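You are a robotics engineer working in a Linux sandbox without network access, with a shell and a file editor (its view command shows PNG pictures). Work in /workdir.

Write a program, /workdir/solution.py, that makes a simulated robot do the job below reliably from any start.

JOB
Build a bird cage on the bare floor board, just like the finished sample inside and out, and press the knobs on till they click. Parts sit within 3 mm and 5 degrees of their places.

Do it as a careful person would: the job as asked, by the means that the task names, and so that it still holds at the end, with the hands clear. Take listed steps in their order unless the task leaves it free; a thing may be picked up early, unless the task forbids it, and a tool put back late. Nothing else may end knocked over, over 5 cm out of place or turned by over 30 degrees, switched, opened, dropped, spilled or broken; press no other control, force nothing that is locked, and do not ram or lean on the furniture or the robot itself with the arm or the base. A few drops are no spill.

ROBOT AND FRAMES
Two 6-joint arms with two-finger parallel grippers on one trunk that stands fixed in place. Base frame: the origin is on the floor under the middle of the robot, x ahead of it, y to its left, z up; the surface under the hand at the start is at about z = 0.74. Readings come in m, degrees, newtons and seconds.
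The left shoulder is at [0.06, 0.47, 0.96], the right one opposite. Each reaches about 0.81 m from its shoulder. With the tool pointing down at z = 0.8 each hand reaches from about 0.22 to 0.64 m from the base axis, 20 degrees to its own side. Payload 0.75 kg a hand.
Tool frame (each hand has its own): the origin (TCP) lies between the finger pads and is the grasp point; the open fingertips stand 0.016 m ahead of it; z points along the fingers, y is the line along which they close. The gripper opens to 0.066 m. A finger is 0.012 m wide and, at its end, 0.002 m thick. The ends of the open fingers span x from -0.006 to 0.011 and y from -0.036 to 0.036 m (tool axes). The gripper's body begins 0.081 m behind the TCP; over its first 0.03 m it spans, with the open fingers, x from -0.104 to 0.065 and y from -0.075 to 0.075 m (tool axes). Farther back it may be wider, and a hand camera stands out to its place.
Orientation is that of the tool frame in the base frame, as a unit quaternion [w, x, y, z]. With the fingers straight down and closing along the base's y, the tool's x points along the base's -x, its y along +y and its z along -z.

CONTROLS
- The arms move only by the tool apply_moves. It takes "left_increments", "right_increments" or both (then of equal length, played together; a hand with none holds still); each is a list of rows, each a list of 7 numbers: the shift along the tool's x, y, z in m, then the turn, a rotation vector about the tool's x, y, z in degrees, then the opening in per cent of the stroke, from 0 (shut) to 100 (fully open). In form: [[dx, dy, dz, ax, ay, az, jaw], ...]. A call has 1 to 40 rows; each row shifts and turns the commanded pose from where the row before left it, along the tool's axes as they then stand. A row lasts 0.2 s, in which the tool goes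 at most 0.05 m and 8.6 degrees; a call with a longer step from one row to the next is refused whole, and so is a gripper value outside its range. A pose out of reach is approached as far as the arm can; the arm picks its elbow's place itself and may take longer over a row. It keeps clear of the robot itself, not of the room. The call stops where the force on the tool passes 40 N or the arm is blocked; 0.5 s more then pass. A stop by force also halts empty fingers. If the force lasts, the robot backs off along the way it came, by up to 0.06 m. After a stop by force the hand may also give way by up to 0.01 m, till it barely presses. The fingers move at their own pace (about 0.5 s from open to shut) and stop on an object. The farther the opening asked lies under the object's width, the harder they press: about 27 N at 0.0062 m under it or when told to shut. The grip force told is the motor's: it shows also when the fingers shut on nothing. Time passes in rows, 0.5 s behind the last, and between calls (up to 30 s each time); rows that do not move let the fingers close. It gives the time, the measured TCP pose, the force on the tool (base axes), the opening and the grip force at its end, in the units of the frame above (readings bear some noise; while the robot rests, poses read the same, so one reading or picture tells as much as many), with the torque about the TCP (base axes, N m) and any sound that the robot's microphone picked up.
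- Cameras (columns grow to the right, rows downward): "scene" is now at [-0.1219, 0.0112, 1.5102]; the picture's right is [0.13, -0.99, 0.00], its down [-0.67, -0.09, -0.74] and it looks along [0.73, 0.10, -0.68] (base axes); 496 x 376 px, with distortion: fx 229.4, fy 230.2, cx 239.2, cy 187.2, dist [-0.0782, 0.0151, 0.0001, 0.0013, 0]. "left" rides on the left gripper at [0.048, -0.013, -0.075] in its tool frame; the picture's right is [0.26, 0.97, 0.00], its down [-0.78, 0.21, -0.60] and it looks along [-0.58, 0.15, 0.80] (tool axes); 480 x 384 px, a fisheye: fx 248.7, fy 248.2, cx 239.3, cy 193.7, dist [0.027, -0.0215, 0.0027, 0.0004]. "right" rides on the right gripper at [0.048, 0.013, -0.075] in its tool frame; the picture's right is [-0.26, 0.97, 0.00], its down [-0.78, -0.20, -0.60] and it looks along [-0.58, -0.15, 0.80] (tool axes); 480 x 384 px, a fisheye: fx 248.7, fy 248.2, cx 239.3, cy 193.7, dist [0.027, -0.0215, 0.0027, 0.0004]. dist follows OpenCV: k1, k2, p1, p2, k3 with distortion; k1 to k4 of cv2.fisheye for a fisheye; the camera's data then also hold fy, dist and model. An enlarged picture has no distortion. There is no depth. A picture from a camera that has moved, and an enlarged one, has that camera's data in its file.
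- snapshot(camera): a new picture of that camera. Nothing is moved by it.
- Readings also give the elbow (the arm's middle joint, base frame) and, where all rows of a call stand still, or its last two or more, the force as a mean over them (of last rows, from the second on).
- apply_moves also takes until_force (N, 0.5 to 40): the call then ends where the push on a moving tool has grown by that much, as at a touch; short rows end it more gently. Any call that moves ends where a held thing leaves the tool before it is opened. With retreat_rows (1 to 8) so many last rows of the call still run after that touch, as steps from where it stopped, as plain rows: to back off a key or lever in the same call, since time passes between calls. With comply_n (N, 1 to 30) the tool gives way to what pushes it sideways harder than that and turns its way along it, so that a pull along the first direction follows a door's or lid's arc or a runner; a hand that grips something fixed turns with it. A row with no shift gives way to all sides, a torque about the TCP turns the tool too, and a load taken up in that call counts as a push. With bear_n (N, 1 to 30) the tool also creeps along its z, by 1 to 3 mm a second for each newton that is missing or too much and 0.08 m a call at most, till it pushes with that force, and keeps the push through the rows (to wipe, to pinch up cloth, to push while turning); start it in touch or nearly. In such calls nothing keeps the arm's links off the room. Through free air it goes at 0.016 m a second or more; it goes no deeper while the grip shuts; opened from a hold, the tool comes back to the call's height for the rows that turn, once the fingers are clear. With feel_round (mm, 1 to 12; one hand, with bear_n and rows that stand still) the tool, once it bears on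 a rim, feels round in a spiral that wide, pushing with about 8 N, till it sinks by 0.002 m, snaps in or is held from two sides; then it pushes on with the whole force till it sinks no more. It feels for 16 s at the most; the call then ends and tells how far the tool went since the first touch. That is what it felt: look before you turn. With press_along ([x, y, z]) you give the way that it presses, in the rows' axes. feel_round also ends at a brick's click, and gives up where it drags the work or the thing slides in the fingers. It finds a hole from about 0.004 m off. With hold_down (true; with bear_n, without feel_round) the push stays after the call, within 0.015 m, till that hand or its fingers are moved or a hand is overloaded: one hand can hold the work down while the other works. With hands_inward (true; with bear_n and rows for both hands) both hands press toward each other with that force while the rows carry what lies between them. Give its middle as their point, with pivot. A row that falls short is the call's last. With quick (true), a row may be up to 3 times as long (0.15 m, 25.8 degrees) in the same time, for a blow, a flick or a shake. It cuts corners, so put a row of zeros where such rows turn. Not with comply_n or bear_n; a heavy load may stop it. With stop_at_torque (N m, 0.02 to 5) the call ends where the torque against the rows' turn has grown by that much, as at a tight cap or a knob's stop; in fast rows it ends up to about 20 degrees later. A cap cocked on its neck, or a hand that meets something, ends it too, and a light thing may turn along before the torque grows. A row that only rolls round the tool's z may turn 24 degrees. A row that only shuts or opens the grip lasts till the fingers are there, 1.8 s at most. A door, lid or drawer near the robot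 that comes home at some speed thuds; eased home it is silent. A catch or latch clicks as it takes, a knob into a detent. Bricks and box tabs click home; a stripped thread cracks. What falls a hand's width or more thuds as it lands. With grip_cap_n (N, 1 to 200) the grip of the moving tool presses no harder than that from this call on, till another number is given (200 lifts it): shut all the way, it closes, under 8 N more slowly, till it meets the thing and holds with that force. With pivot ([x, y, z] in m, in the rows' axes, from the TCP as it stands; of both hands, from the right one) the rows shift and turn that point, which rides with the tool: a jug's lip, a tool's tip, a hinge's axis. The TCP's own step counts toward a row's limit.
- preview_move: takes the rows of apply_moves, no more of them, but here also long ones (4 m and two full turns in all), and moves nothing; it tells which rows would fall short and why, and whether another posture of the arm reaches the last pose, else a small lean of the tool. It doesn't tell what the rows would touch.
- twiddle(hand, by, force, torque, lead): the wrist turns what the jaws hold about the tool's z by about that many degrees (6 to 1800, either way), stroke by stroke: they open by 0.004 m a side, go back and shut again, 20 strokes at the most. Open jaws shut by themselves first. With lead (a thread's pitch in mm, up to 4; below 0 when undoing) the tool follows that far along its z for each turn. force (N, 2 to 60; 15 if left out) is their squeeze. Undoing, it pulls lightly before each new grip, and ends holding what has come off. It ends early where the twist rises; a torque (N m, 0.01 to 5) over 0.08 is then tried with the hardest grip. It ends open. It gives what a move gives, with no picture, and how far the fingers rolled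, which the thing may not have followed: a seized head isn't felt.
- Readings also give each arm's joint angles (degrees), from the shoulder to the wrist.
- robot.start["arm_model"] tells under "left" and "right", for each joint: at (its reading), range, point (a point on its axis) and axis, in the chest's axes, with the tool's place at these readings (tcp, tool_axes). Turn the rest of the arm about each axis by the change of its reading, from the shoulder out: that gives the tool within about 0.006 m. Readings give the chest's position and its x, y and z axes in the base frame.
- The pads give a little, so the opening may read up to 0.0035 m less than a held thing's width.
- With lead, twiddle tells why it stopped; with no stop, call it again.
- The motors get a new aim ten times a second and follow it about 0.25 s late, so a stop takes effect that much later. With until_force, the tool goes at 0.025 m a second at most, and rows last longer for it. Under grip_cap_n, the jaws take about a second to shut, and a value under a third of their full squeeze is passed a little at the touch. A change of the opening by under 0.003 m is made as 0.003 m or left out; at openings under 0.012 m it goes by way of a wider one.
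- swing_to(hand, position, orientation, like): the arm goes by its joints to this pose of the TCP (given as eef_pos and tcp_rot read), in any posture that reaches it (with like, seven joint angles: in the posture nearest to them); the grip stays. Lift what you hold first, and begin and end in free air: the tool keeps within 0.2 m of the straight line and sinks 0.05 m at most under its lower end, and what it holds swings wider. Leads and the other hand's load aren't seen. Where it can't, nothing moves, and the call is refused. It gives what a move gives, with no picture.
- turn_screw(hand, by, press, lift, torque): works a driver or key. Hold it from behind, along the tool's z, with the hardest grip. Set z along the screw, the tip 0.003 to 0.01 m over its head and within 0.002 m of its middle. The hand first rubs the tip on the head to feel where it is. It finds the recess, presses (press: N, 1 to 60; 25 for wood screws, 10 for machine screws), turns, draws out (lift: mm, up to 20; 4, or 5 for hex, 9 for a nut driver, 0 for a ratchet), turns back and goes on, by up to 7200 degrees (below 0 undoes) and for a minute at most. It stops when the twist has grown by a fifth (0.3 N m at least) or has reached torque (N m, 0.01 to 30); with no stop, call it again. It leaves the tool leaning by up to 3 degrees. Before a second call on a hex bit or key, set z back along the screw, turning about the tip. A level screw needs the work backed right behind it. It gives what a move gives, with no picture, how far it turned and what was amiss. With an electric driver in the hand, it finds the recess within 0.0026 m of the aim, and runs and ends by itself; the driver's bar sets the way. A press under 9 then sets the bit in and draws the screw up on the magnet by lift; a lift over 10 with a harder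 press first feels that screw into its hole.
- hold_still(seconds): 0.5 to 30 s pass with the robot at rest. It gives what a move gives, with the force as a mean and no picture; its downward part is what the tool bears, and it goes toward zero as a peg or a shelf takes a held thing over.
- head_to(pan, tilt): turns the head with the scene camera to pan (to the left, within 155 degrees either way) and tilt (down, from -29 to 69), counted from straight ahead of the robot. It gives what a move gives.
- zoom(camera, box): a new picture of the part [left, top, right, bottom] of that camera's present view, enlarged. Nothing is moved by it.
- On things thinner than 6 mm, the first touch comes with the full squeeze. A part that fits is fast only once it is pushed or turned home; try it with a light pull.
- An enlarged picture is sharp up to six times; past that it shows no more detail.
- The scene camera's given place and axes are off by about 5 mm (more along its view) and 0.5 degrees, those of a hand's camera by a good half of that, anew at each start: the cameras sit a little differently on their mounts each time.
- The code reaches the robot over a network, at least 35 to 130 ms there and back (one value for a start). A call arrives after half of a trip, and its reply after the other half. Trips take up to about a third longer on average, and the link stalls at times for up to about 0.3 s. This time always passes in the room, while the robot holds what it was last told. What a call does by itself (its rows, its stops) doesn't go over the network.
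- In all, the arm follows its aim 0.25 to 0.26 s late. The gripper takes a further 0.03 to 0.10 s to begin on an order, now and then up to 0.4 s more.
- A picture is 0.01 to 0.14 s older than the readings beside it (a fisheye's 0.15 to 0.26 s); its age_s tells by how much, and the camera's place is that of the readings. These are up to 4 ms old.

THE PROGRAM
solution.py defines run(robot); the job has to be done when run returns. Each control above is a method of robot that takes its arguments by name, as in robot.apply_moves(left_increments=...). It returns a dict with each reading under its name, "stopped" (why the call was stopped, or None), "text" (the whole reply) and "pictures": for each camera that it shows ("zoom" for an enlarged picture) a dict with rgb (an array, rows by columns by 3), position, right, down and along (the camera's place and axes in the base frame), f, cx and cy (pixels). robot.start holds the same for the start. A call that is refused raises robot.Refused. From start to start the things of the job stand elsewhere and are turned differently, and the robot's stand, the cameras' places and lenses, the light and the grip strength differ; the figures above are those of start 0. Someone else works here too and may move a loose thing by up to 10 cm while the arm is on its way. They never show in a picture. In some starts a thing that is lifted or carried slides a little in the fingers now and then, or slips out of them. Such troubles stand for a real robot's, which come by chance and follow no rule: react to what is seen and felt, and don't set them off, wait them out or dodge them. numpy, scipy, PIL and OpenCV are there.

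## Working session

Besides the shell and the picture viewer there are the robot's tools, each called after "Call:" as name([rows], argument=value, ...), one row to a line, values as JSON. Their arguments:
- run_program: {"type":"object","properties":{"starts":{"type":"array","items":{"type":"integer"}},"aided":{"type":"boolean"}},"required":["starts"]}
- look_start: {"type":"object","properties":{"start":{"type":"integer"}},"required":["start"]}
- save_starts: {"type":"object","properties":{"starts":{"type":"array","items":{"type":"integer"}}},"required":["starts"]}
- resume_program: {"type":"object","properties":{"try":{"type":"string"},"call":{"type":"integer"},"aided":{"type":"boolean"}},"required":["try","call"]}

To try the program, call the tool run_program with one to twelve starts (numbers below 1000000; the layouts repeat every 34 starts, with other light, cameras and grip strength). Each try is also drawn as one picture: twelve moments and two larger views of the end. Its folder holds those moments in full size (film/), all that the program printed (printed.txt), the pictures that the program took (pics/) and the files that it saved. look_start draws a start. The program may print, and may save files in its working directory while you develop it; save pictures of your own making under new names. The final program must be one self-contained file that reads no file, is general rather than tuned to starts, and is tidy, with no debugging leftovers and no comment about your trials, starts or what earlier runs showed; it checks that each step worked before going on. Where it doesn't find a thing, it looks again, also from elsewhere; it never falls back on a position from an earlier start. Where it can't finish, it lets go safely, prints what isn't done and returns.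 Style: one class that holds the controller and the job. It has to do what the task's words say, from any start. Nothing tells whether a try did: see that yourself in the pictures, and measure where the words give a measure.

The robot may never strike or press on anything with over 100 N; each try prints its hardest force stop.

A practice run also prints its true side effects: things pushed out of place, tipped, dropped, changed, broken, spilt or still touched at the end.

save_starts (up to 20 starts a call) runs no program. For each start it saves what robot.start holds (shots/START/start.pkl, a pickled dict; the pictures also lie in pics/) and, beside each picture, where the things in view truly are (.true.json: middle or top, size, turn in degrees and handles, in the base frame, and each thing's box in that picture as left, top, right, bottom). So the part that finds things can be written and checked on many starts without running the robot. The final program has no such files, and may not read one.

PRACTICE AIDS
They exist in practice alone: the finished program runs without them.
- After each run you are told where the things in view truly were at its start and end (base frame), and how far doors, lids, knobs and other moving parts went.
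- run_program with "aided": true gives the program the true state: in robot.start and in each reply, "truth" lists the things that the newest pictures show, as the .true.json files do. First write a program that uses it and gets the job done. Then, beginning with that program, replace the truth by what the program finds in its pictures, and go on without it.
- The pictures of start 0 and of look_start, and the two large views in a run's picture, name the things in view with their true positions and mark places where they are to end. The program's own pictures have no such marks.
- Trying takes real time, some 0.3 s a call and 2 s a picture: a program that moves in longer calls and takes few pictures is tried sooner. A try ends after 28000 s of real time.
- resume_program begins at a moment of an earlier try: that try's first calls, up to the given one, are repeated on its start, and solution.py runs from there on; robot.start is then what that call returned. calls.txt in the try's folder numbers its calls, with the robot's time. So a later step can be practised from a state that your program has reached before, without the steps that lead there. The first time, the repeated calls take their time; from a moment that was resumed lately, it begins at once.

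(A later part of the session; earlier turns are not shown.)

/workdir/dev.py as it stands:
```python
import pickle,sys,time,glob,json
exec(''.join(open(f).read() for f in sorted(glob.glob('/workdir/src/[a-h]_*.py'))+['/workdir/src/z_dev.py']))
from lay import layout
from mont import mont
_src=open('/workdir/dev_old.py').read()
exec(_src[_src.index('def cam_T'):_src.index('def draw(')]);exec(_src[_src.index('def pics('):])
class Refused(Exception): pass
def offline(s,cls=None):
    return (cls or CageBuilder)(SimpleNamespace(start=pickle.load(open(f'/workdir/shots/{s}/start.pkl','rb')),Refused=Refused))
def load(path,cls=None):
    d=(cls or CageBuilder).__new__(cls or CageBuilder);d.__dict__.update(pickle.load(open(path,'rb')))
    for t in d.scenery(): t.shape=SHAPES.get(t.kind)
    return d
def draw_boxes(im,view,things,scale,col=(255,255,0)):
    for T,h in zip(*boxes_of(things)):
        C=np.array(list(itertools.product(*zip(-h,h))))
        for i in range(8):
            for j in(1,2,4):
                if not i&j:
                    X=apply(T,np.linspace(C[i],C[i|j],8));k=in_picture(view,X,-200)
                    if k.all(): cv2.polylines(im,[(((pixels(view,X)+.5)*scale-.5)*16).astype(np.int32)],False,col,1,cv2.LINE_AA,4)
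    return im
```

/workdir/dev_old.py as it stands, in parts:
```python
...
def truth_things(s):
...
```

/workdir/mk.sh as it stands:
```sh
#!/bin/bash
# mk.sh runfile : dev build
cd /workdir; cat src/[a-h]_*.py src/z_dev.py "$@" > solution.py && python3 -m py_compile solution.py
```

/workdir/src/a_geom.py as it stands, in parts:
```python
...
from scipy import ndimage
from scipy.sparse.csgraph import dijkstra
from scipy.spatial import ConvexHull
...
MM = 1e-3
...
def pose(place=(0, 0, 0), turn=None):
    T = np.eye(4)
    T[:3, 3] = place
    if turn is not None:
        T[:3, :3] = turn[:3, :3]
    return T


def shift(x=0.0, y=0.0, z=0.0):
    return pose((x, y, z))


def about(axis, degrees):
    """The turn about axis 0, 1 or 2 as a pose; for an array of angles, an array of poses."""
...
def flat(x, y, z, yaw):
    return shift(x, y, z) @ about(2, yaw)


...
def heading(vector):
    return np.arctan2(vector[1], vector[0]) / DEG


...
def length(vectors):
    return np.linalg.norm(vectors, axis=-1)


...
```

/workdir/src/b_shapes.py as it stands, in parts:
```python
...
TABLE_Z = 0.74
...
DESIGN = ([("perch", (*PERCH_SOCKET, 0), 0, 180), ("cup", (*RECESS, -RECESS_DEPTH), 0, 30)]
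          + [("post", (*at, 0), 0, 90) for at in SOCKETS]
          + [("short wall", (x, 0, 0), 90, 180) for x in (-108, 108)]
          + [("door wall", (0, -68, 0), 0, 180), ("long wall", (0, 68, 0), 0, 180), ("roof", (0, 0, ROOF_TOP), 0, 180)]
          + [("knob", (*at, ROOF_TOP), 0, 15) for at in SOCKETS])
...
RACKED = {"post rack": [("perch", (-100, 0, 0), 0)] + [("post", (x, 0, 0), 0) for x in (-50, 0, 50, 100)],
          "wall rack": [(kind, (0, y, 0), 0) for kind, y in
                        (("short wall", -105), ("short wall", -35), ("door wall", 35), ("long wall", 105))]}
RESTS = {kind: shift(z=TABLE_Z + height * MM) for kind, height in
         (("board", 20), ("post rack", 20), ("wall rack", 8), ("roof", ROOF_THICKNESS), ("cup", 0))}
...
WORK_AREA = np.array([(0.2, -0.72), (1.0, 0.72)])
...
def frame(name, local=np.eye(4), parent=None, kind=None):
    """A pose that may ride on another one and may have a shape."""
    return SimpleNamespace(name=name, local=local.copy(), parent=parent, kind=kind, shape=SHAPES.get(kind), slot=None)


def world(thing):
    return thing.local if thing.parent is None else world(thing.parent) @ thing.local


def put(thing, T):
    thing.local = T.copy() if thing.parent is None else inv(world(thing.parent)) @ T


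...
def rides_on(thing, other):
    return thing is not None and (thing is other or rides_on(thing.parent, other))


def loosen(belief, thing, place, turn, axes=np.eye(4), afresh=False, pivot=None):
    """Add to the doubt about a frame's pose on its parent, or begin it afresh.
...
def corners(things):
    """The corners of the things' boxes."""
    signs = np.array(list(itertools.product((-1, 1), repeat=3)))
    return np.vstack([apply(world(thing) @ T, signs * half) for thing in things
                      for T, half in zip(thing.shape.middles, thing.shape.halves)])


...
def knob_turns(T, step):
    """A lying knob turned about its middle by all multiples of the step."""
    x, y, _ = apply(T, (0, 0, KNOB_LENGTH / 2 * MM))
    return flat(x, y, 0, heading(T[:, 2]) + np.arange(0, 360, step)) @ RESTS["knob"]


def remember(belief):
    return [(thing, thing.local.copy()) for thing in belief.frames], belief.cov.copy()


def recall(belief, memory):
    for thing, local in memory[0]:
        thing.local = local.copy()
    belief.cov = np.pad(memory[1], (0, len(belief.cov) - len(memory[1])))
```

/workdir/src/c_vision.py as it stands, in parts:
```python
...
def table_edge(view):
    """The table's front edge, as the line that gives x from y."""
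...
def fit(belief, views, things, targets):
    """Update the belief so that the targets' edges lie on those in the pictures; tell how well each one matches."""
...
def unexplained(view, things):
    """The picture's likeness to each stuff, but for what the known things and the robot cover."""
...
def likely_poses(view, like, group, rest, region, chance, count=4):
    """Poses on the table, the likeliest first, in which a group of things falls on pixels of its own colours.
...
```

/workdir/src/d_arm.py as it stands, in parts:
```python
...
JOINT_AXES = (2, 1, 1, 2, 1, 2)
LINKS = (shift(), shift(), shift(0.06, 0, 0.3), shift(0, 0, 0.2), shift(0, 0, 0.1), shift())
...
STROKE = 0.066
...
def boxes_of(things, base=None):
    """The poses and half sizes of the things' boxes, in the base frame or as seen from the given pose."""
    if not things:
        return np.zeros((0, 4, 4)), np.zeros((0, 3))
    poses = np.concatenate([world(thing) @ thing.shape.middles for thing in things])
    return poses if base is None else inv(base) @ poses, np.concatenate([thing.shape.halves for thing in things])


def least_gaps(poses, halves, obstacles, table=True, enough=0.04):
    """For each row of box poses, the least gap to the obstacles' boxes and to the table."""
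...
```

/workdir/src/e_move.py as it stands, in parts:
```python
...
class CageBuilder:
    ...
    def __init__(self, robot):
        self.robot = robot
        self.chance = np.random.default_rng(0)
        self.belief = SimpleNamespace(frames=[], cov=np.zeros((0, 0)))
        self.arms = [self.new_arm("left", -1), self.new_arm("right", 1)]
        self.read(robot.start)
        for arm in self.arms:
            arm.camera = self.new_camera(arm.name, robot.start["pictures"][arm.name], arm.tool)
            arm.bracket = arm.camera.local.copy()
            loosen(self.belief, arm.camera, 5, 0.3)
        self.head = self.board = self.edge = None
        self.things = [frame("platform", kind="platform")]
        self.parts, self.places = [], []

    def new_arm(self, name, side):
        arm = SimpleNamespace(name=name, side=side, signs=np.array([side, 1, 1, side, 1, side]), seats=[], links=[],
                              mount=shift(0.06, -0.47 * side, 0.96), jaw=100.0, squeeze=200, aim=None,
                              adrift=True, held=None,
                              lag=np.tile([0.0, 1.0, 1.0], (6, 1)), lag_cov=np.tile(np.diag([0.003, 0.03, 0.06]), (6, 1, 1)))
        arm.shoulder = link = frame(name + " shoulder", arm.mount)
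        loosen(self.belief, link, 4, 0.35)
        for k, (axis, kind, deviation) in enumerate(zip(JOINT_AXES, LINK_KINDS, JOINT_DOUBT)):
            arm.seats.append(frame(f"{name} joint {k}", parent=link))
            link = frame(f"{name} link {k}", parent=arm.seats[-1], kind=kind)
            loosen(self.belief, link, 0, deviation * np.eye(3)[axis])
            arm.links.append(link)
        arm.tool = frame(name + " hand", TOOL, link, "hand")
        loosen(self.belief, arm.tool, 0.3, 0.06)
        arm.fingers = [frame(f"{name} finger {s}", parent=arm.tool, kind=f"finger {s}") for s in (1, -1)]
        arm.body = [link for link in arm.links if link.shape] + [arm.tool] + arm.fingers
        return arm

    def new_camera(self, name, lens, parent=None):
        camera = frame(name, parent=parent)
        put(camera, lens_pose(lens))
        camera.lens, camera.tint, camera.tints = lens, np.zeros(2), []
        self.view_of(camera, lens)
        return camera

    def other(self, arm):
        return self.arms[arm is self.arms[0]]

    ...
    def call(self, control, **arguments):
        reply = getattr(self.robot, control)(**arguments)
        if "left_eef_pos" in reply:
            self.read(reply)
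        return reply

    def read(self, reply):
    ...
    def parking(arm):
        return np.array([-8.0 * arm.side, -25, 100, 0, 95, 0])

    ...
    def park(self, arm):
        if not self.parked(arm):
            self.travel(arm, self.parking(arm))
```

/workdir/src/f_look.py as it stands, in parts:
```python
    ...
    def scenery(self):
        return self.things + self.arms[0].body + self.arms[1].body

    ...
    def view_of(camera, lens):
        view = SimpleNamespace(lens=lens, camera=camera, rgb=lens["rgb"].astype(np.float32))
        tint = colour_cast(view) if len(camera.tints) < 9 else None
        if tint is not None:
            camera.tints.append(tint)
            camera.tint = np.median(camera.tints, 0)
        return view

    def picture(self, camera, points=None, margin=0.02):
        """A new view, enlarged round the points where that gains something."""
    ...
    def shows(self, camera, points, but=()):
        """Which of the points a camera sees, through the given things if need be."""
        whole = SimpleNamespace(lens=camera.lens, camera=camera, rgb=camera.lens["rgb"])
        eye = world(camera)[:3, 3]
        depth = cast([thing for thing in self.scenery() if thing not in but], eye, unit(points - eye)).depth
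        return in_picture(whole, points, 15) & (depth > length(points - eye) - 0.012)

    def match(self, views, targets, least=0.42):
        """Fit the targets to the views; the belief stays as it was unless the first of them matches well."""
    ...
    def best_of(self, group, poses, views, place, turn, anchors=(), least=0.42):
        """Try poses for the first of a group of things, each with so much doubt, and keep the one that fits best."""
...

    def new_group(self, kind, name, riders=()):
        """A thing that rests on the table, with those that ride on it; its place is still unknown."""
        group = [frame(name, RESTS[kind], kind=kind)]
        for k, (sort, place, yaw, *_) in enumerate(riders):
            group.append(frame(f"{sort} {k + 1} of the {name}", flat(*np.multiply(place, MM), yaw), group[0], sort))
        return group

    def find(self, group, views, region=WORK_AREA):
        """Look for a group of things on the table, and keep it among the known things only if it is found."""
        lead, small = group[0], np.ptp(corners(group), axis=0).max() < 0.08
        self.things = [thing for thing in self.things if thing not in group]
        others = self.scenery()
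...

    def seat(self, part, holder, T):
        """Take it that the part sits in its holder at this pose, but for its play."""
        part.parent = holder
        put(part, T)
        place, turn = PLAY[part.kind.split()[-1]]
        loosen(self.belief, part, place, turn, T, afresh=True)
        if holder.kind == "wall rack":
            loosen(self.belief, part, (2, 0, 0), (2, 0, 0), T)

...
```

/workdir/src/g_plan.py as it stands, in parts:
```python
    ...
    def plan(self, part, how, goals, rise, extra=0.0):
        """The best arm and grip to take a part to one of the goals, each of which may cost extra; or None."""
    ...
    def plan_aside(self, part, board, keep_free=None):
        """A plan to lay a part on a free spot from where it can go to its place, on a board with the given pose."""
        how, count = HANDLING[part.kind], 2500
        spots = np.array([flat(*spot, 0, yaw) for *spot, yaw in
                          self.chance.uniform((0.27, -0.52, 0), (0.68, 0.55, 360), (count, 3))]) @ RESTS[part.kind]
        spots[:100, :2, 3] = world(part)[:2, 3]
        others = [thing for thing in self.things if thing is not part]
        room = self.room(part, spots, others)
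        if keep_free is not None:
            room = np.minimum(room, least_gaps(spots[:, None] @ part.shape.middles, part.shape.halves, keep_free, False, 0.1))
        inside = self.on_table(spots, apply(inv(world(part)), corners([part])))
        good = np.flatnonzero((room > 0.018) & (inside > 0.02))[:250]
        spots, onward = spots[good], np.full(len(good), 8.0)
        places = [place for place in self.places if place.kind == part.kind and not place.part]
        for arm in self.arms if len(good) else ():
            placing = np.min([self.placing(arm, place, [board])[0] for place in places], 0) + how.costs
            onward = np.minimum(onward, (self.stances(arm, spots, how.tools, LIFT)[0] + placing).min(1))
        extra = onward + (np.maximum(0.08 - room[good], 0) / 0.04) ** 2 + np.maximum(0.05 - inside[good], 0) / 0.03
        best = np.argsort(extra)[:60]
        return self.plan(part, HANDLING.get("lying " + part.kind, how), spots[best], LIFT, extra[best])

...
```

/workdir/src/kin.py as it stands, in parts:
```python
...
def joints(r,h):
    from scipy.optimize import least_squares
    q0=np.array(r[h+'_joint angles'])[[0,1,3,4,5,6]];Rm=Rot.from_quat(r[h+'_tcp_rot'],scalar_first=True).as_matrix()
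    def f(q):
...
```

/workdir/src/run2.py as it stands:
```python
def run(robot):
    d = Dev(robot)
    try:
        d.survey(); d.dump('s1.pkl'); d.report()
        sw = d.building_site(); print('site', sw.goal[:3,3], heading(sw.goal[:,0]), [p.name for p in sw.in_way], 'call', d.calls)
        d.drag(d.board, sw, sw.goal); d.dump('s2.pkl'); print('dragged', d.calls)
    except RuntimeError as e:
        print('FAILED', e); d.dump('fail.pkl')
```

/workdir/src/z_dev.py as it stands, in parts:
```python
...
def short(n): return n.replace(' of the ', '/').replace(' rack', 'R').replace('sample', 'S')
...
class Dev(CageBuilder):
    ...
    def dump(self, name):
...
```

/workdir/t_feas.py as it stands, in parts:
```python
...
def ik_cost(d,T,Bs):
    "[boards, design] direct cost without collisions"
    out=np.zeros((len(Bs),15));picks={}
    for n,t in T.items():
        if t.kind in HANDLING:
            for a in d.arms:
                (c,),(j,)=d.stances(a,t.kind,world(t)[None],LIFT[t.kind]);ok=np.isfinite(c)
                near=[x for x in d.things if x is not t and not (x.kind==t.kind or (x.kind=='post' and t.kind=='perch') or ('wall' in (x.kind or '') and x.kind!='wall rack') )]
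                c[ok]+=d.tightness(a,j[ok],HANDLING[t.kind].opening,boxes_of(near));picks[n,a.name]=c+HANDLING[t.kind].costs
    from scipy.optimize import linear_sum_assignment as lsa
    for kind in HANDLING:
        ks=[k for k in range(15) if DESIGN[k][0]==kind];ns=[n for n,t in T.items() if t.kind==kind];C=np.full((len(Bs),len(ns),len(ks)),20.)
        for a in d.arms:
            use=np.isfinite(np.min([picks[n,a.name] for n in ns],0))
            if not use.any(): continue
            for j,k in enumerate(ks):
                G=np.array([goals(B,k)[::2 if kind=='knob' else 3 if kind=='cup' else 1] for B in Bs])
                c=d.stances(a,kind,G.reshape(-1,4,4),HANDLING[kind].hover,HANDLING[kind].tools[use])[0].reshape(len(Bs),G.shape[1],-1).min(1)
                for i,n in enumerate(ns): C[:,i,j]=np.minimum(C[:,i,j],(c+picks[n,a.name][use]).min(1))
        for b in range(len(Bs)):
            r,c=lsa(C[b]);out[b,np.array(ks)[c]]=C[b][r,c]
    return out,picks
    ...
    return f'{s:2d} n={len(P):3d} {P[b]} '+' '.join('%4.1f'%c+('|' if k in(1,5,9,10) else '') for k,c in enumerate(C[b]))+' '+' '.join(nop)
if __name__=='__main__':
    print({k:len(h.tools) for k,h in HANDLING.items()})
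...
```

```bash
cd /workdir && python3 - <<'E'
p='src/g_plan.py';s=open(p).read()
s=s.replace("""        best = np.argsort(extra)[:60]
""","""        extra += 2 * length(spots[:, :2, 3] - world(part)[:2, 3])
        best = np.argsort(extra)[:60]
""")
open(p,'w').write(s)
E
./mk.sh src/run2.py
```

```text
(no output)
```

Call:
run_program(starts=[1])

```text
start 1: the program ran to its end; ended at 144 s after 57 calls; force stops 0; side effects: cage floor is still touched; picture: runs/014_start1/film.png
truly, at the start (base frame, m): cage floor board middle [0.508, -0.021, 0.75], turned -100.0 degrees; cage post middle [0.332, -0.259, 0.84], turned -88.0 degrees; cage post middle [0.334, -0.309, 0.84], turned -88.0 degrees; cage post middle [0.335, -0.359, 0.84], turned -88.0 degrees; cage post middle [0.337, -0.409, 0.84], turned -88.0 degrees; short cage wall middle [0.297, 0.321, 0.822], turned -85.0 degrees; short cage wall middle [0.367, 0.327, 0.822], turned -85.0 degrees; cage door wall middle [0.437, 0.332, 0.822], turned -85.0 degrees; long cage wall middle [0.506, 0.338, 0.822], turned -85.0 degrees; bird perch middle [0.33, -0.209, 0.788], turned -88.0 degrees; seed cup middle [0.311, -0.033, 0.756], turned 176.0 degrees; cage roof middle [0.562, -0.377, 0.76], turned 87.0 degrees; corner knob middle [0.47, 0.188, 0.75], turned 84.0 degrees; corner knob middle [0.298, -0.124, 0.75], turned 135.0 degrees; corner knob middle [0.416, -0.202, 0.75], turned 96.0 degrees; corner knob middle [0.289, 0.088, 0.75], turned -138.0 degrees
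truly, at the end (base frame, m): cage floor board middle [0.436, 0.025, 0.75], turned -103.0 degrees; cage post middle [0.332, -0.259, 0.84], turned -88.0 degrees; cage post middle [0.334, -0.309, 0.84], turned -88.0 degrees; cage post middle [0.335, -0.359, 0.84], turned -88.0 degrees; cage post middle [0.337, -0.409, 0.84], turned -88.0 degrees; short cage wall middle [0.297, 0.321, 0.822], turned -85.0 degrees; short cage wall middle [0.367, 0.327, 0.822], turned -85.0 degrees; cage door wall middle [0.437, 0.332, 0.822], turned -85.0 degrees; long cage wall middle [0.506, 0.338, 0.822], turned -85.0 degrees; bird perch middle [0.33, -0.209, 0.788], turned -88.0 degrees; seed cup middle [0.311, -0.033, 0.756], turned 176.0 degrees; cage roof middle [0.562, -0.377, 0.76], turned 87.0 degrees; corner knob middle [0.47, 0.188, 0.75], turned 84.0 degrees; corner knob middle [0.298, -0.124, 0.75], turned 135.0 degrees; corner knob middle [0.416, -0.202, 0.75], turned 96.0 degrees; corner knob middle [0.323, 0.498, 0.75], turned 174.0 degrees
79 0.  ] [0.   0.   0.37] 0.2s
  [10@8] match scene ok postR:0.98/244 perch 1/postR:0.84/117 post 2/postR:0.84/151 all 0.92 strain 2.3 moved [ 0.68 -1.76  0.  ] [0.   0.   0.36] 0.1s
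  [11@9] match scene ok wallR:0.82/254 short wall 1/wallR:0.94/499 short wall 2/wallR:0.92/452 all 0.90 strain 0.7 moved [1.94 2.87 0.  ] [ 0.   -0.   -0.55] 0.2s
  [12@10] match scene ok roof:0.91/355 all 0.89 strain 0.5 moved [-2.87 -0.16  0.  ] [ 0.   0.  -0.5] 0.1s
  [13@12] match left ok board:0.90/439 S:0.81/51 perch 1/S:0.00/0 all 0.83 strain 2.6 moved [ 1.41 -2.79  0.  ] [-0.   -0.   -0.08] 0.4s
  [14@14] match left ok board:0.87/363 S:0.65/127 perch 1/S:0.00/0 all 0.77 strain 1.8 moved [ 1.05 -0.06  0.  ] [ 0.    0.   -0.17] 0.4s
  [15@16] match left ok board:0.90/431 S:0.81/76 perch 1/S:0.00/0 all 0.77 strain 2.5 moved [ 0.07 -0.32  0.  ] [ 0.   -0.   -0.01] 0.3s
  [16@19] match left ok board:0.89/446 S:0.77/102 perch 1/S:0.56/24 all 0.82 strain 2.9 moved [-0.28  0.31  0.  ] [ 0.   -0.    0.01] 0.2s
  [17@22] match right ok board:0.80/462 S:0.81/110 perch 1/S:0.56/15 all 0.64 strain 1.7 moved [1.34 1.54 0.  ] [-0.   -0.    0.07] 0.4s
  [18@24] match right ok board:0.90/405 S:0.63/120 perch 1/S:0.52/30 all 0.71 strain 2.4 moved [0.69 0.   0.  ] [-0.   -0.    0.07] 0.3s
  [19@26] match right ok board:0.88/433 S:0.76/126 perch 1/S:0.63/27 all 0.69 strain 2.5 moved [0.39 0.18 0.  ] [ 0.   -0.    0.04] 0.4s
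  [20@28] match right BAD board:0.00/203 S:0.43/4 perch 1/S:0.00/0 all 0.58 strain 1.9 moved [0. 0. 0.] [0. 0. 0.] 0.2s
  [21@33] best_of scene cup n=4 worth 0.74 at [309.45 -34.67 756.  ] 0.1s
  [22@33] best_of scene knob 1 n=32 worth 0.68 at [283.93  86.92 750.5 ] 0.6s
  [23@33] best_of scene knob 2 n=32 worth 0.50 at [340.21  21.41 750.5 ] 0.6s
  [24@33] best_of scene knob 3 n=32 worth 0.68 at [ 292.91 -125.08  750.5 ] 0.6s
  [25@33] best_of scene knob 4 n=32 worth 0.66 at [ 412.4  -203.74  750.5 ] 0.7s
left offsets [ 0.75 -0.08 -0.32 -3.63 -0.53  0.68] mount [-1.43 -1.18 -0.84] lag [1.12 0.92 0.9  0.8  0.84 1.31]
right offsets [-0.08 -0.01  0.39  0.04 -1.35  1.39] mount [2.26 0.48 0.6 ] lag [0.92 0.91 0.81 0.71 0.68 0.51]
site [0.38 0.07 0.76] 165.0 ['knob 1', 'knob 2'] call 33
  [26@37] best_of scene+left knob 1 n=8 worth 0.94 at [285.78  87.03 750.5 ] 0.5s
  [27@48] best_of scene+left knob 1 n=8 worth 0.73 at [322.72 498.33 750.5 ] 0.5s
  [28@53] best_of scene+left knob 2 n=8 worth 0.47 at [345.59  22.8  750.5 ] 0.5s
FAILED the fingers don't get round the knob 2
```

```bash
cd /workdir && sed -n 1,12p runs/014_start1/calls.txt; ls -la --time-style=full-iso runs/014_start1 | head -8;  ls -la --time-style=full-iso runs/014_start1 | tail -5; ls runs/014_start1/pics | head -5; python3 -c "
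import pickle
d=pickle.load(open('shots/0/start.pkl','rb'));print(d['text']);print(d.keys())"
```

```text
1 2.2 s swing_to
2 4.2 s swing_to
3 5.4 s head_to
4 5.6 s snapshot
5 5.7 s snapshot
6 8.0 s zoom
7 8.1 s zoom
8 8.6 s zoom
9 8.9 s zoom
10 9.3 s zoom
11 13.9 s apply_moves
12 14.0 s snapshot
total 8140
drwxr-xr-x  4 agent agent    4096 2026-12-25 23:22:36.887708242 +0000 .
drwxr-xr-x 17 agent agent    4096 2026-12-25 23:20:24.395704146 +0000 ..
-rw-r--r--  1 agent agent    1112 1970-01-01 00:00:00.000000000 +0000 calls.txt
-rw-r--r--  1 agent agent 2402392 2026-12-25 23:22:22.145223367 +0000 fail.pkl
drwxr-xr-x  2 agent agent    4096 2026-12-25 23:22:36.875708242 +0000 film
-rw-r--r--  1 agent agent 1257324 1970-01-01 00:00:00.000000000 +0000 film.png
drwxr-xr-x  2 agent agent    4096 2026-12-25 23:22:15.676862784 +0000 pics
-rw-r--r--  1 agent agent   67558 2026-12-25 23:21:19.287608809 +0000 v024.jpg
-rw-r--r--  1 agent agent   67586 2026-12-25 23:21:20.127705869 +0000 v025.jpg
-rw-r--r--  1 agent agent  105392 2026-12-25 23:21:49.163706767 +0000 v026.jpg
-rw-r--r--  1 agent agent  114421 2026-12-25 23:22:08.564119570 +0000 v027.jpg
-rw-r--r--  1 agent agent  103808 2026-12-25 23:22:16.230289043 +0000 v028.jpg
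000_left.json
000_left.png
000_right.json
000_right.png
000_scene.json
time_s: 0.0
left_eef_pos: [0.3516, 0.225, 1.0358]
left_tcp_rot: [-0.006, 0.002, 1.0, 0.006]
left_force: [-0.3, -0.1, 0.4]
left_torque: [-0.01, -0.02, 0.0]
left_gripper_width: 0.0659
left_grasp_force: 0.1
left_joint angles: [40.0, 4.9, 0.0, 88.6, 0.0, 87.5, 39.8]
left_elbow: [0.1252, 0.415, 1.2542]
right_eef_pos: [0.3261, -0.1338, 1.036]
right_tcp_rot: [-0.005, -0.002, 1.0, -0.005]
right_force: [-0.2, 0.8, 0.1]
right_torque: [-0.01, 0.0, 0.04]
right_gripper_width: 0.0659
right_grasp_force: 0.1
right_joint angles: [51.6, 14.3, 0.0, 75.7, 0.1, 90.9, 51.4]
right_elbow: [0.1421, -0.367, 1.2359]
chest position: [-0.0002, 0.0, 0.9599]
chest axes: [[1.0, 0.0, 0.0], [0.0, 1.0, 0.0], [0.0, 0.0, 1.0]]
head pan, tilt: [7.5, 42.5]
dict_keys(['stopped', 'text', 'time_s', 'left_eef_pos', 'left_tcp_rot', 'left_force', 'left_torque', 'left_gripper_width', 'left_grasp_force', 'left_joint angles', 'left_elbow', 'right_eef_pos', 'right_tcp_rot', 'right_force', 'right_torque', 'right_gripper_width', 'right_grasp_force', 'right_joint angles', 'right_elbow', 'chest position', 'chest axes', 'head pan, tilt', 'pictures', 'arm_model'])
```

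```bash
cd /workdir && for r in 010_start0 010_start5 010_start17; do ls -lt --time-style=full-iso runs/$r/pics | sed -n '2p;$p' | awk '{print $7,$9}'; tail -1 runs/$r/calls.txt; done; python3 - <<'E'
import os,glob
fs=sorted(glob.glob('runs/014_start1/pics/*.png'),key=os.path.getmtime);t0=os.path.getmtime(fs[0])
print([(os.path.basename(f)[:-4],round(os.path.getmtime(f)-t0,1)) for f in fs])
E
cat runs/014_start1/calls.txt | awk '{printf "%s:%s:%s ",$1,$2,substr($4,1,2)}'; nproc; ps aux --sort=-%cpu | head -5 | cut -c1-200
```

```text
00:00:00.000000000 000_left.json
00:00:00.000000000 215_zoom.png
192 148.2 s zoom
00:00:00.000000000 000_left.json
00:00:00.000000000 216_zoom.png
192 154.8 s zoom
00:00:00.000000000 000_left.json
00:00:00.000000000 218_zoom.png
192 170.4 s zoom
[('011_zoom', 0.0), ('014_left', 0.0), ('008_zoom', 0.0), ('000_scene', 0.0), ('039_scene', 0.0), ('006_scene', 0.0), ('000_left', 0.0), ('062_zoom', 0.0), ('067_zoom', 0.0), ('061_zoom', 0.0), ('007_zoom', 0.0), ('005_scene', 0.0), ('040_zoom', 0.0), ('009_zoom', 0.0), ('068_zoom', 0.0), ('036_right', 0.0), ('000_right', 0.0), ('033_right', 0.0), ('023_left', 0.0), ('042_zoom', 0.0), ('047_zoom', 0.0), ('048_zoom', 0.0), ('041_zoom', 0.0), ('019_left', 0.0), ('030_right', 0.0), ('010_zoom', 0.0), ('027_right', 0.0), ('016_left', 0.0)]
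1:2.2:sw 2:4.2:sw 3:5.4:he 4:5.6:sn 5:5.7:sn 6:8.0:zo 7:8.1:zo 8:8.6:zo 9:8.9:zo 10:9.3:zo 11:13.9:ap 12:14.0:sn 13:17.7:ap 14:17.8:sn 15:22.4:ap 16:22.5:sn 17:31.7:ap 18:32.9:ap 19:33.0:sn 20:38.3:ap 21:42.7:ap 22:42.8:sn 23:47.0:ap 24:47.1:sn 25:55.1:ap 26:55.2:sn 27:60.7:ap 28:60.8:sn 29:66.8:ap 30:66.9:sn 31:67.2:zo 32:67.3:zo 33:67.4:zo 34:88.8:ap 35:95.1:ap 36:95.2:zo 37:95.3:zo 38:97.6:ap 39:98.6:ap 40:100.0:ap 41:102.1:ap 42:110.9:ap 43:116.4:ap 44:118.4:ap 45:119.8:ap 46:121.6:ap 47:121.7:zo 48:121.9:zo 49:124.0:ap 50:132.8:ap 51:133.7:ap 52:133.8:zo 53:133.9:zo 54:137.1:ap 55:139.3:ap 56:141.5:ap 57:143.8:ap 2
USER       PID %CPU %MEM    VSZ   RSS TTY      STAT START   TIME COMMAND
root         1  0.2  0.3  65284 13328 ?        S<Ll 21:35   0:18 /process_api --firecracker-init --addr 0.0.0.0:2024 --max-ws-buffer-size 32768 --block-local-connections --log-vsock-port 5002 --contro
root      1623  0.2  0.0      0     0 ?        I    22:04   0:12 [kdamond.0]
root      2648  0.0  0.0      0     0 ?        I    22:56   0:00 [kworker/0:0-virtio_vsock]
```

```bash
cd /workdir && python3 - <<'E'
p='src/a_geom.py';s=open(p).read()
s=s.replace("from scipy.sparse.csgraph","from scipy.optimize import linear_sum_assignment\nfrom scipy.sparse.csgraph")
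open(p,'w').write(s)

p='src/e_move.py';s=open(p).read()
s=s.replace('''        self.head = self.board = self.edge = None
        self.things = [frame("platform", kind="platform")]
        self.parts, self.places = [], []
''','''        self.head = self.edge = self.site = None
        self.things = [frame("platform", kind="platform")]  # those whose places are known
        self.kit = []
        self.board = self.new_group("board", "board")
        self.sample = self.new_group("board", "sample", DESIGN)
        self.racks = [self.new_group(kind, kind, RACKED[kind]) for kind in RACKED]
        for name in ("roof", "cup", "knob 1", "knob 2", "knob 3", "knob 4"):
            self.new_group(name.split()[0], name)
        self.parts = [thing for thing in self.kit if thing.kind in {kind for kind, *_ in DESIGN}
                      and thing.parent is not self.sample]
        for part in self.parts:
            if part.parent:
                self.seat(part, part.parent, world(part))
        self.places = [frame(kind, flat(*np.multiply(place, MM), yaw), self.board, kind) for kind, place, yaw, _ in DESIGN]
        for place, (*_, symmetry) in zip(self.places, DESIGN):
            place.symmetry, place.part = symmetry, None
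''')
s=s.replace("adrift=True, held=None,","adrift=True, held=None, visited=[],")
s=s.replace('''    def other(self, arm):''','''    def new_group(self, kind, name, riders=()):
        """A thing that rests on the table, with others that ride on it; its place is still unknown."""
        lead = frame(name, RESTS[kind], kind=kind)
        self.kit += [lead] + [frame(f"{sort} {k + 1} of the {name}", flat(*np.multiply(place, MM), yaw), lead, sort)
                              for k, (sort, place, yaw, *_) in enumerate(riders)]
        return lead

    def group_of(self, lead):
        return [lead] + [thing for thing in self.kit if thing is not lead and rides_on(thing, lead)]

    def other(self, arm):''')
open(p,'w').write(s)

p='src/f_look.py';s=open(p).read()
old=s[s.index("    def new_group(self, kind, name, riders=()):"):s.index("    def seat(self, part, holder, T):")]
new='''    def missing(self):
        return [thing for thing in self.kit if thing.parent is None and thing not in self.things]

    def forget(self, lead):
        self.things = [thing for thing in self.things if not rides_on(thing, lead)]

    def find(self, lead, views):
        """Look for a thing that rests on the table, with those that ride on it."""
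        group, others = self.group_of(lead), self.scenery()
        small = np.ptp(corners(group), axis=0).max() < 0.08
        self.things += group
        loosen(self.belief, lead, 0, 0)
        memory = remember(self.belief)
        for view in views:
            poses = likely_poses(view, unexplained(view, others), group, RESTS[lead.kind], WORK_AREA, self.chance)
            if lead.kind == "knob":
                poses = [spun for T in poses for spun in knob_turns(T, 45)]
            if self.best_of(group, poses, [view], *(((3, 3, 0), (0, 0, 20)) if small else ((7, 7, 0), (0, 0, 4)))):
                found = world(lead).copy()
                recall(self.belief, memory)
                put(lead, found)
                loosen(self.belief, lead, (4, 4, 0) if small else (8, 8, 0), (0, 0, 15 if small else 2), afresh=True)
                if self.match([self.picture(view.camera, corners(group))], group, 0.5).good:
                    return
        self.forget(lead)

    def table_view(self, low, high):
        spots = np.array([(x, y, TABLE_Z) for x in (0.22, 0.88) for y in (low, high)])
        return self.picture(self.head, spots, 0)

    def table_views(self):
        return [self.table_view(y - 0.2, y + 0.2) for y in (0.0, -0.36, 0.36)]

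    def misplaced(self, views):
        """The things on the table that don't show where they are believed to be."""
        out = []
        for lead in self.kit:
            if lead.parent is None and lead in self.things and lead is not self.sample:
                memory = remember(self.belief)
                loosen(self.belief, lead, (1, 1, 0), (0, 0, 0.5))
                result = fit(self.belief, views, self.scenery(), [lead])
                recall(self.belief, memory)
                if result.count[lead.name] > 9 and result.match[lead.name] < 0.35:
                    out.append(lead)
        return out

    def review(self):
        """Check that all things are where they are believed to be, and look for those that aren't."""
        if not self.missing() and not self.misplaced(self.table_views()):
            return
        for arm in self.arms:
            self.park(arm)
        views = self.table_views()
        for lead in self.misplaced(views):
            self.forget(lead)
        whole = self.table_view(-0.5, 0.55)
        for lead in self.missing():
            self.find(lead, views if lead.kind in ("knob", "cup") else [whole] + views)

    def search(self):
        """Look for the missing things with the hands' cameras, at the spots that the head doesn't see."""
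        spots = np.array([(x, y, TABLE_Z + 0.01) for x in np.arange(0.27, 0.75, 0.025) for y in np.arange(-0.6, 0.6, 0.025)])
        spots = spots[least_gaps(np.array([[pose(spot)] for spot in spots]), np.zeros((1, 3)), boxes_of(self.things)) > 0.008]
        spots = spots[~self.shows(self.head, spots)]
        while len(spots) and self.missing():
            near = length(spots[:, None] - spots) < 0.09
            patch = near[near.sum(1).argmax()]
            arm = self.arms[int(spots[patch, 1].mean() < 0)]
            if self.go_to_see(arm, spots[patch], 0.22):
                view = self.picture(arm.camera)
                for lead in self.missing():
                    self.find(lead, [view])
                patch |= self.shows(arm.camera, spots) & (length(spots - world(arm.camera)[:3, 3]) < 0.35)
            spots = spots[~patch]

    def look_round(self):
        """Place the hands' cameras by the fingers that they see, and turn the head to the table."""
        for arm in self.arms:
            self.match([self.view_of(arm.camera, arm.camera.lens)], arm.fingers)
            loosen(self.belief, arm.camera, (0.15, 0.15, 0.6), 0, world(arm.tool))
            self.swing(arm, self.parking(arm))
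        self.call("head_to", pan=0, tilt=48)
        lens = self.call("snapshot", camera="scene")["pictures"]["scene"]
        self.head = self.new_camera("scene", lens)
        loosen(self.belief, self.head, (5, 5, 8), 0.5, world(self.head))
        self.edge = table_edge(self.view_of(self.head, lens))

    def calibrate(self, arm):
        """Find the joints' errors from views of the known things, taken in postures that differ much."""
        def sameness(_, joints):
            visited = [self.parking(arm)] + arm.visited
            return -np.minimum(length((joints[:, None] - visited) * (2, 1, 1, 1, 1, 0.5)).min(1), 90) / 30

        while len(arm.visited) < 4:
            if not self.go_to_see(arm, corners([self.board]), 0.28, preference=sameness):
                raise RuntimeError(f"the {arm.name} hand gets no view of the board")
            targets = [thing for thing in self.kit if thing in self.things and thing.kind != "knob"]
            if not self.match([self.picture(arm.camera)], targets).good:
                raise RuntimeError("the board isn't where it was")
            arm.visited.append(arm.joints)
        self.park(arm)

'''
s=s.replace(old,new)
open(p,'w').write(s)
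E
cat > t_sim.py <<'E'
"kinematic stand-in for the robot: tests planning on all layouts"
from dev import *
import multiprocessing as mp, traceback, contextlib
EDGE={s:0.25 for s in range(34)}
class Sim(CageBuilder):
    rows=0
    def start(self,s):
        T=truth_things(s)
        for lead in [t for t in self.kit if t.parent is None]:
            n=lead.name
            if n=='sample': put(lead,flat(.82,world(T['board'])[1,3]+.03,.76,-102))
            else: put(lead,world(T[f'knob{int(n[-1])-1}' if n.startswith('knob') else n]))
        self.things+=self.kit
        st=self.robot.start['pictures']['scene'];self.head=self.new_camera('scene',st)
        self.edge=np.poly1d([0,json.load(open('edges.json'))[str(s)]])
        for a in self.arms: self.set(a,self.parking(a));a.adrift=False;a.visited=[0]*4
    def set(self,a,j):
        a.joints=np.array(j,float)
        for seat,link,axis,angle in zip(a.seats,LINKS,JOINT_AXES,a.joints): seat.local=link@about(axis,angle)
    def drive(self,a,path,force=None,touching=False):
        self.rows+=len(path)+3;self.set(a,path[-1]);return SimpleNamespace(stopped=None,text='click')
    def swing(self,a,j): self.set(a,j)
    def set_jaws(self,a,width,squeeze=None):
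        self.rows+=6;a.jaw=100*width/STROKE;a.width=width if width>0 else self.expect
        for f,side in zip(a.fingers,(1,-1)): f.local=shift(0,side*a.width/2)
    def reach(self,plan): self.expect=plan.how.width;super().reach(plan)
    def review(self): pass
    def confirm(self,*a,**k): pass
    def sight(self,*a,**k): pass
    def press(self,*a,**k): pass
    def inspect(self,*a,**k): pass
    def take(self,plan):
        self.log.append(f'{short(plan.part.name).split("/")[0].replace(" wall","").replace(" ","")}{plan.arm.name[0].upper()}{plan.cost:.1f}');super().take(plan)
    def lay_aside(self,plan): self.log.append('>');super().lay_aside(plan)
    def pull(self,plan): self.log.append(f'PULL-{plan.part.kind.split()[0]}{plan.arm.name[0].upper()}{plan.cost:.1f}');super().pull(plan)
    def go_to_see(self,*a,**k):
        r=super().go_to_see(*a,**k)
        if not r: self.log.append('noview')
        return r
    def recover(self,*a,**k):
        self.fails+=1
        if self.fails>3: raise KeyboardInterrupt
        super().recover(*a,**k)
def study(s):
    d=offline(s,Sim);d.start(s);d.log=[];d.fails=0;t=time.time();out=io.StringIO()
    try:
        with contextlib.redirect_stdout(out): d.build(False)
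    except KeyboardInterrupt: pass
    except Exception: d.log.append(traceback.format_exc())
    B=world(d.board);d.robot=None;pickle.dump(d.__dict__,open(f'v/sim{s}.pkl','wb'))
    tr=[l for l in out.getvalue().splitlines() if not l.startswith(' ')]
    return f'{s:2d} {sum(p.part is not None for p in d.places)} ({B[0,3]:.2f},{B[1,3]:.2f},{heading(B[:,0]):.0f}) {time.time()-t:.0f}s sim {d.rows/5:.0f}s '+' '.join(d.log)+' | '+'; '.join(dict.fromkeys(tr))
if __name__=='__main__':
    S=[int(a) for a in sys.argv[1:]] or range(34)
    with mp.Pool(2) as p:
        for l in p.imap(study,S): print(l,flush=True)
E
cat > t_e.py <<'E'
from dev import *
out={}
for s in range(34):
    d=offline(s);l=d.robot.start['pictures']['scene'];c=d.new_camera('scene',l);e=table_edge(d.view_of(c,l));out[s]=round(float(e(0)),3)
print(out);json.dump({k:min((.25,.30,.35),key=lambda x:abs(x-v)) for k,v in out.items()},open('edges.json','w'))
E
python3 t_e.py
```

```text
{0: 0.252, 1: 0.242, 2: 0.353, 3: 0.247, 4: 0.288, 5: 0.236, 6: 0.296, 7: 0.291, 8: 0.244, 9: 0.3, 10: 0.349, 11: 0.236, 12: 0.304, 13: 0.296, 14: 0.239, 15: 0.298, 16: 0.245, 17: 0.291, 18: 0.292, 19: 0.241, 20: 0.287, 21: 0.243, 22: 0.3, 23: 0.297, 24: 0.289, 25: 0.338, 26: 0.31, 27: 0.25, 28: 0.341, 29: 0.342, 30: 0.293, 31: 0.253, 32: 0.296, 33: 0.232}
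```

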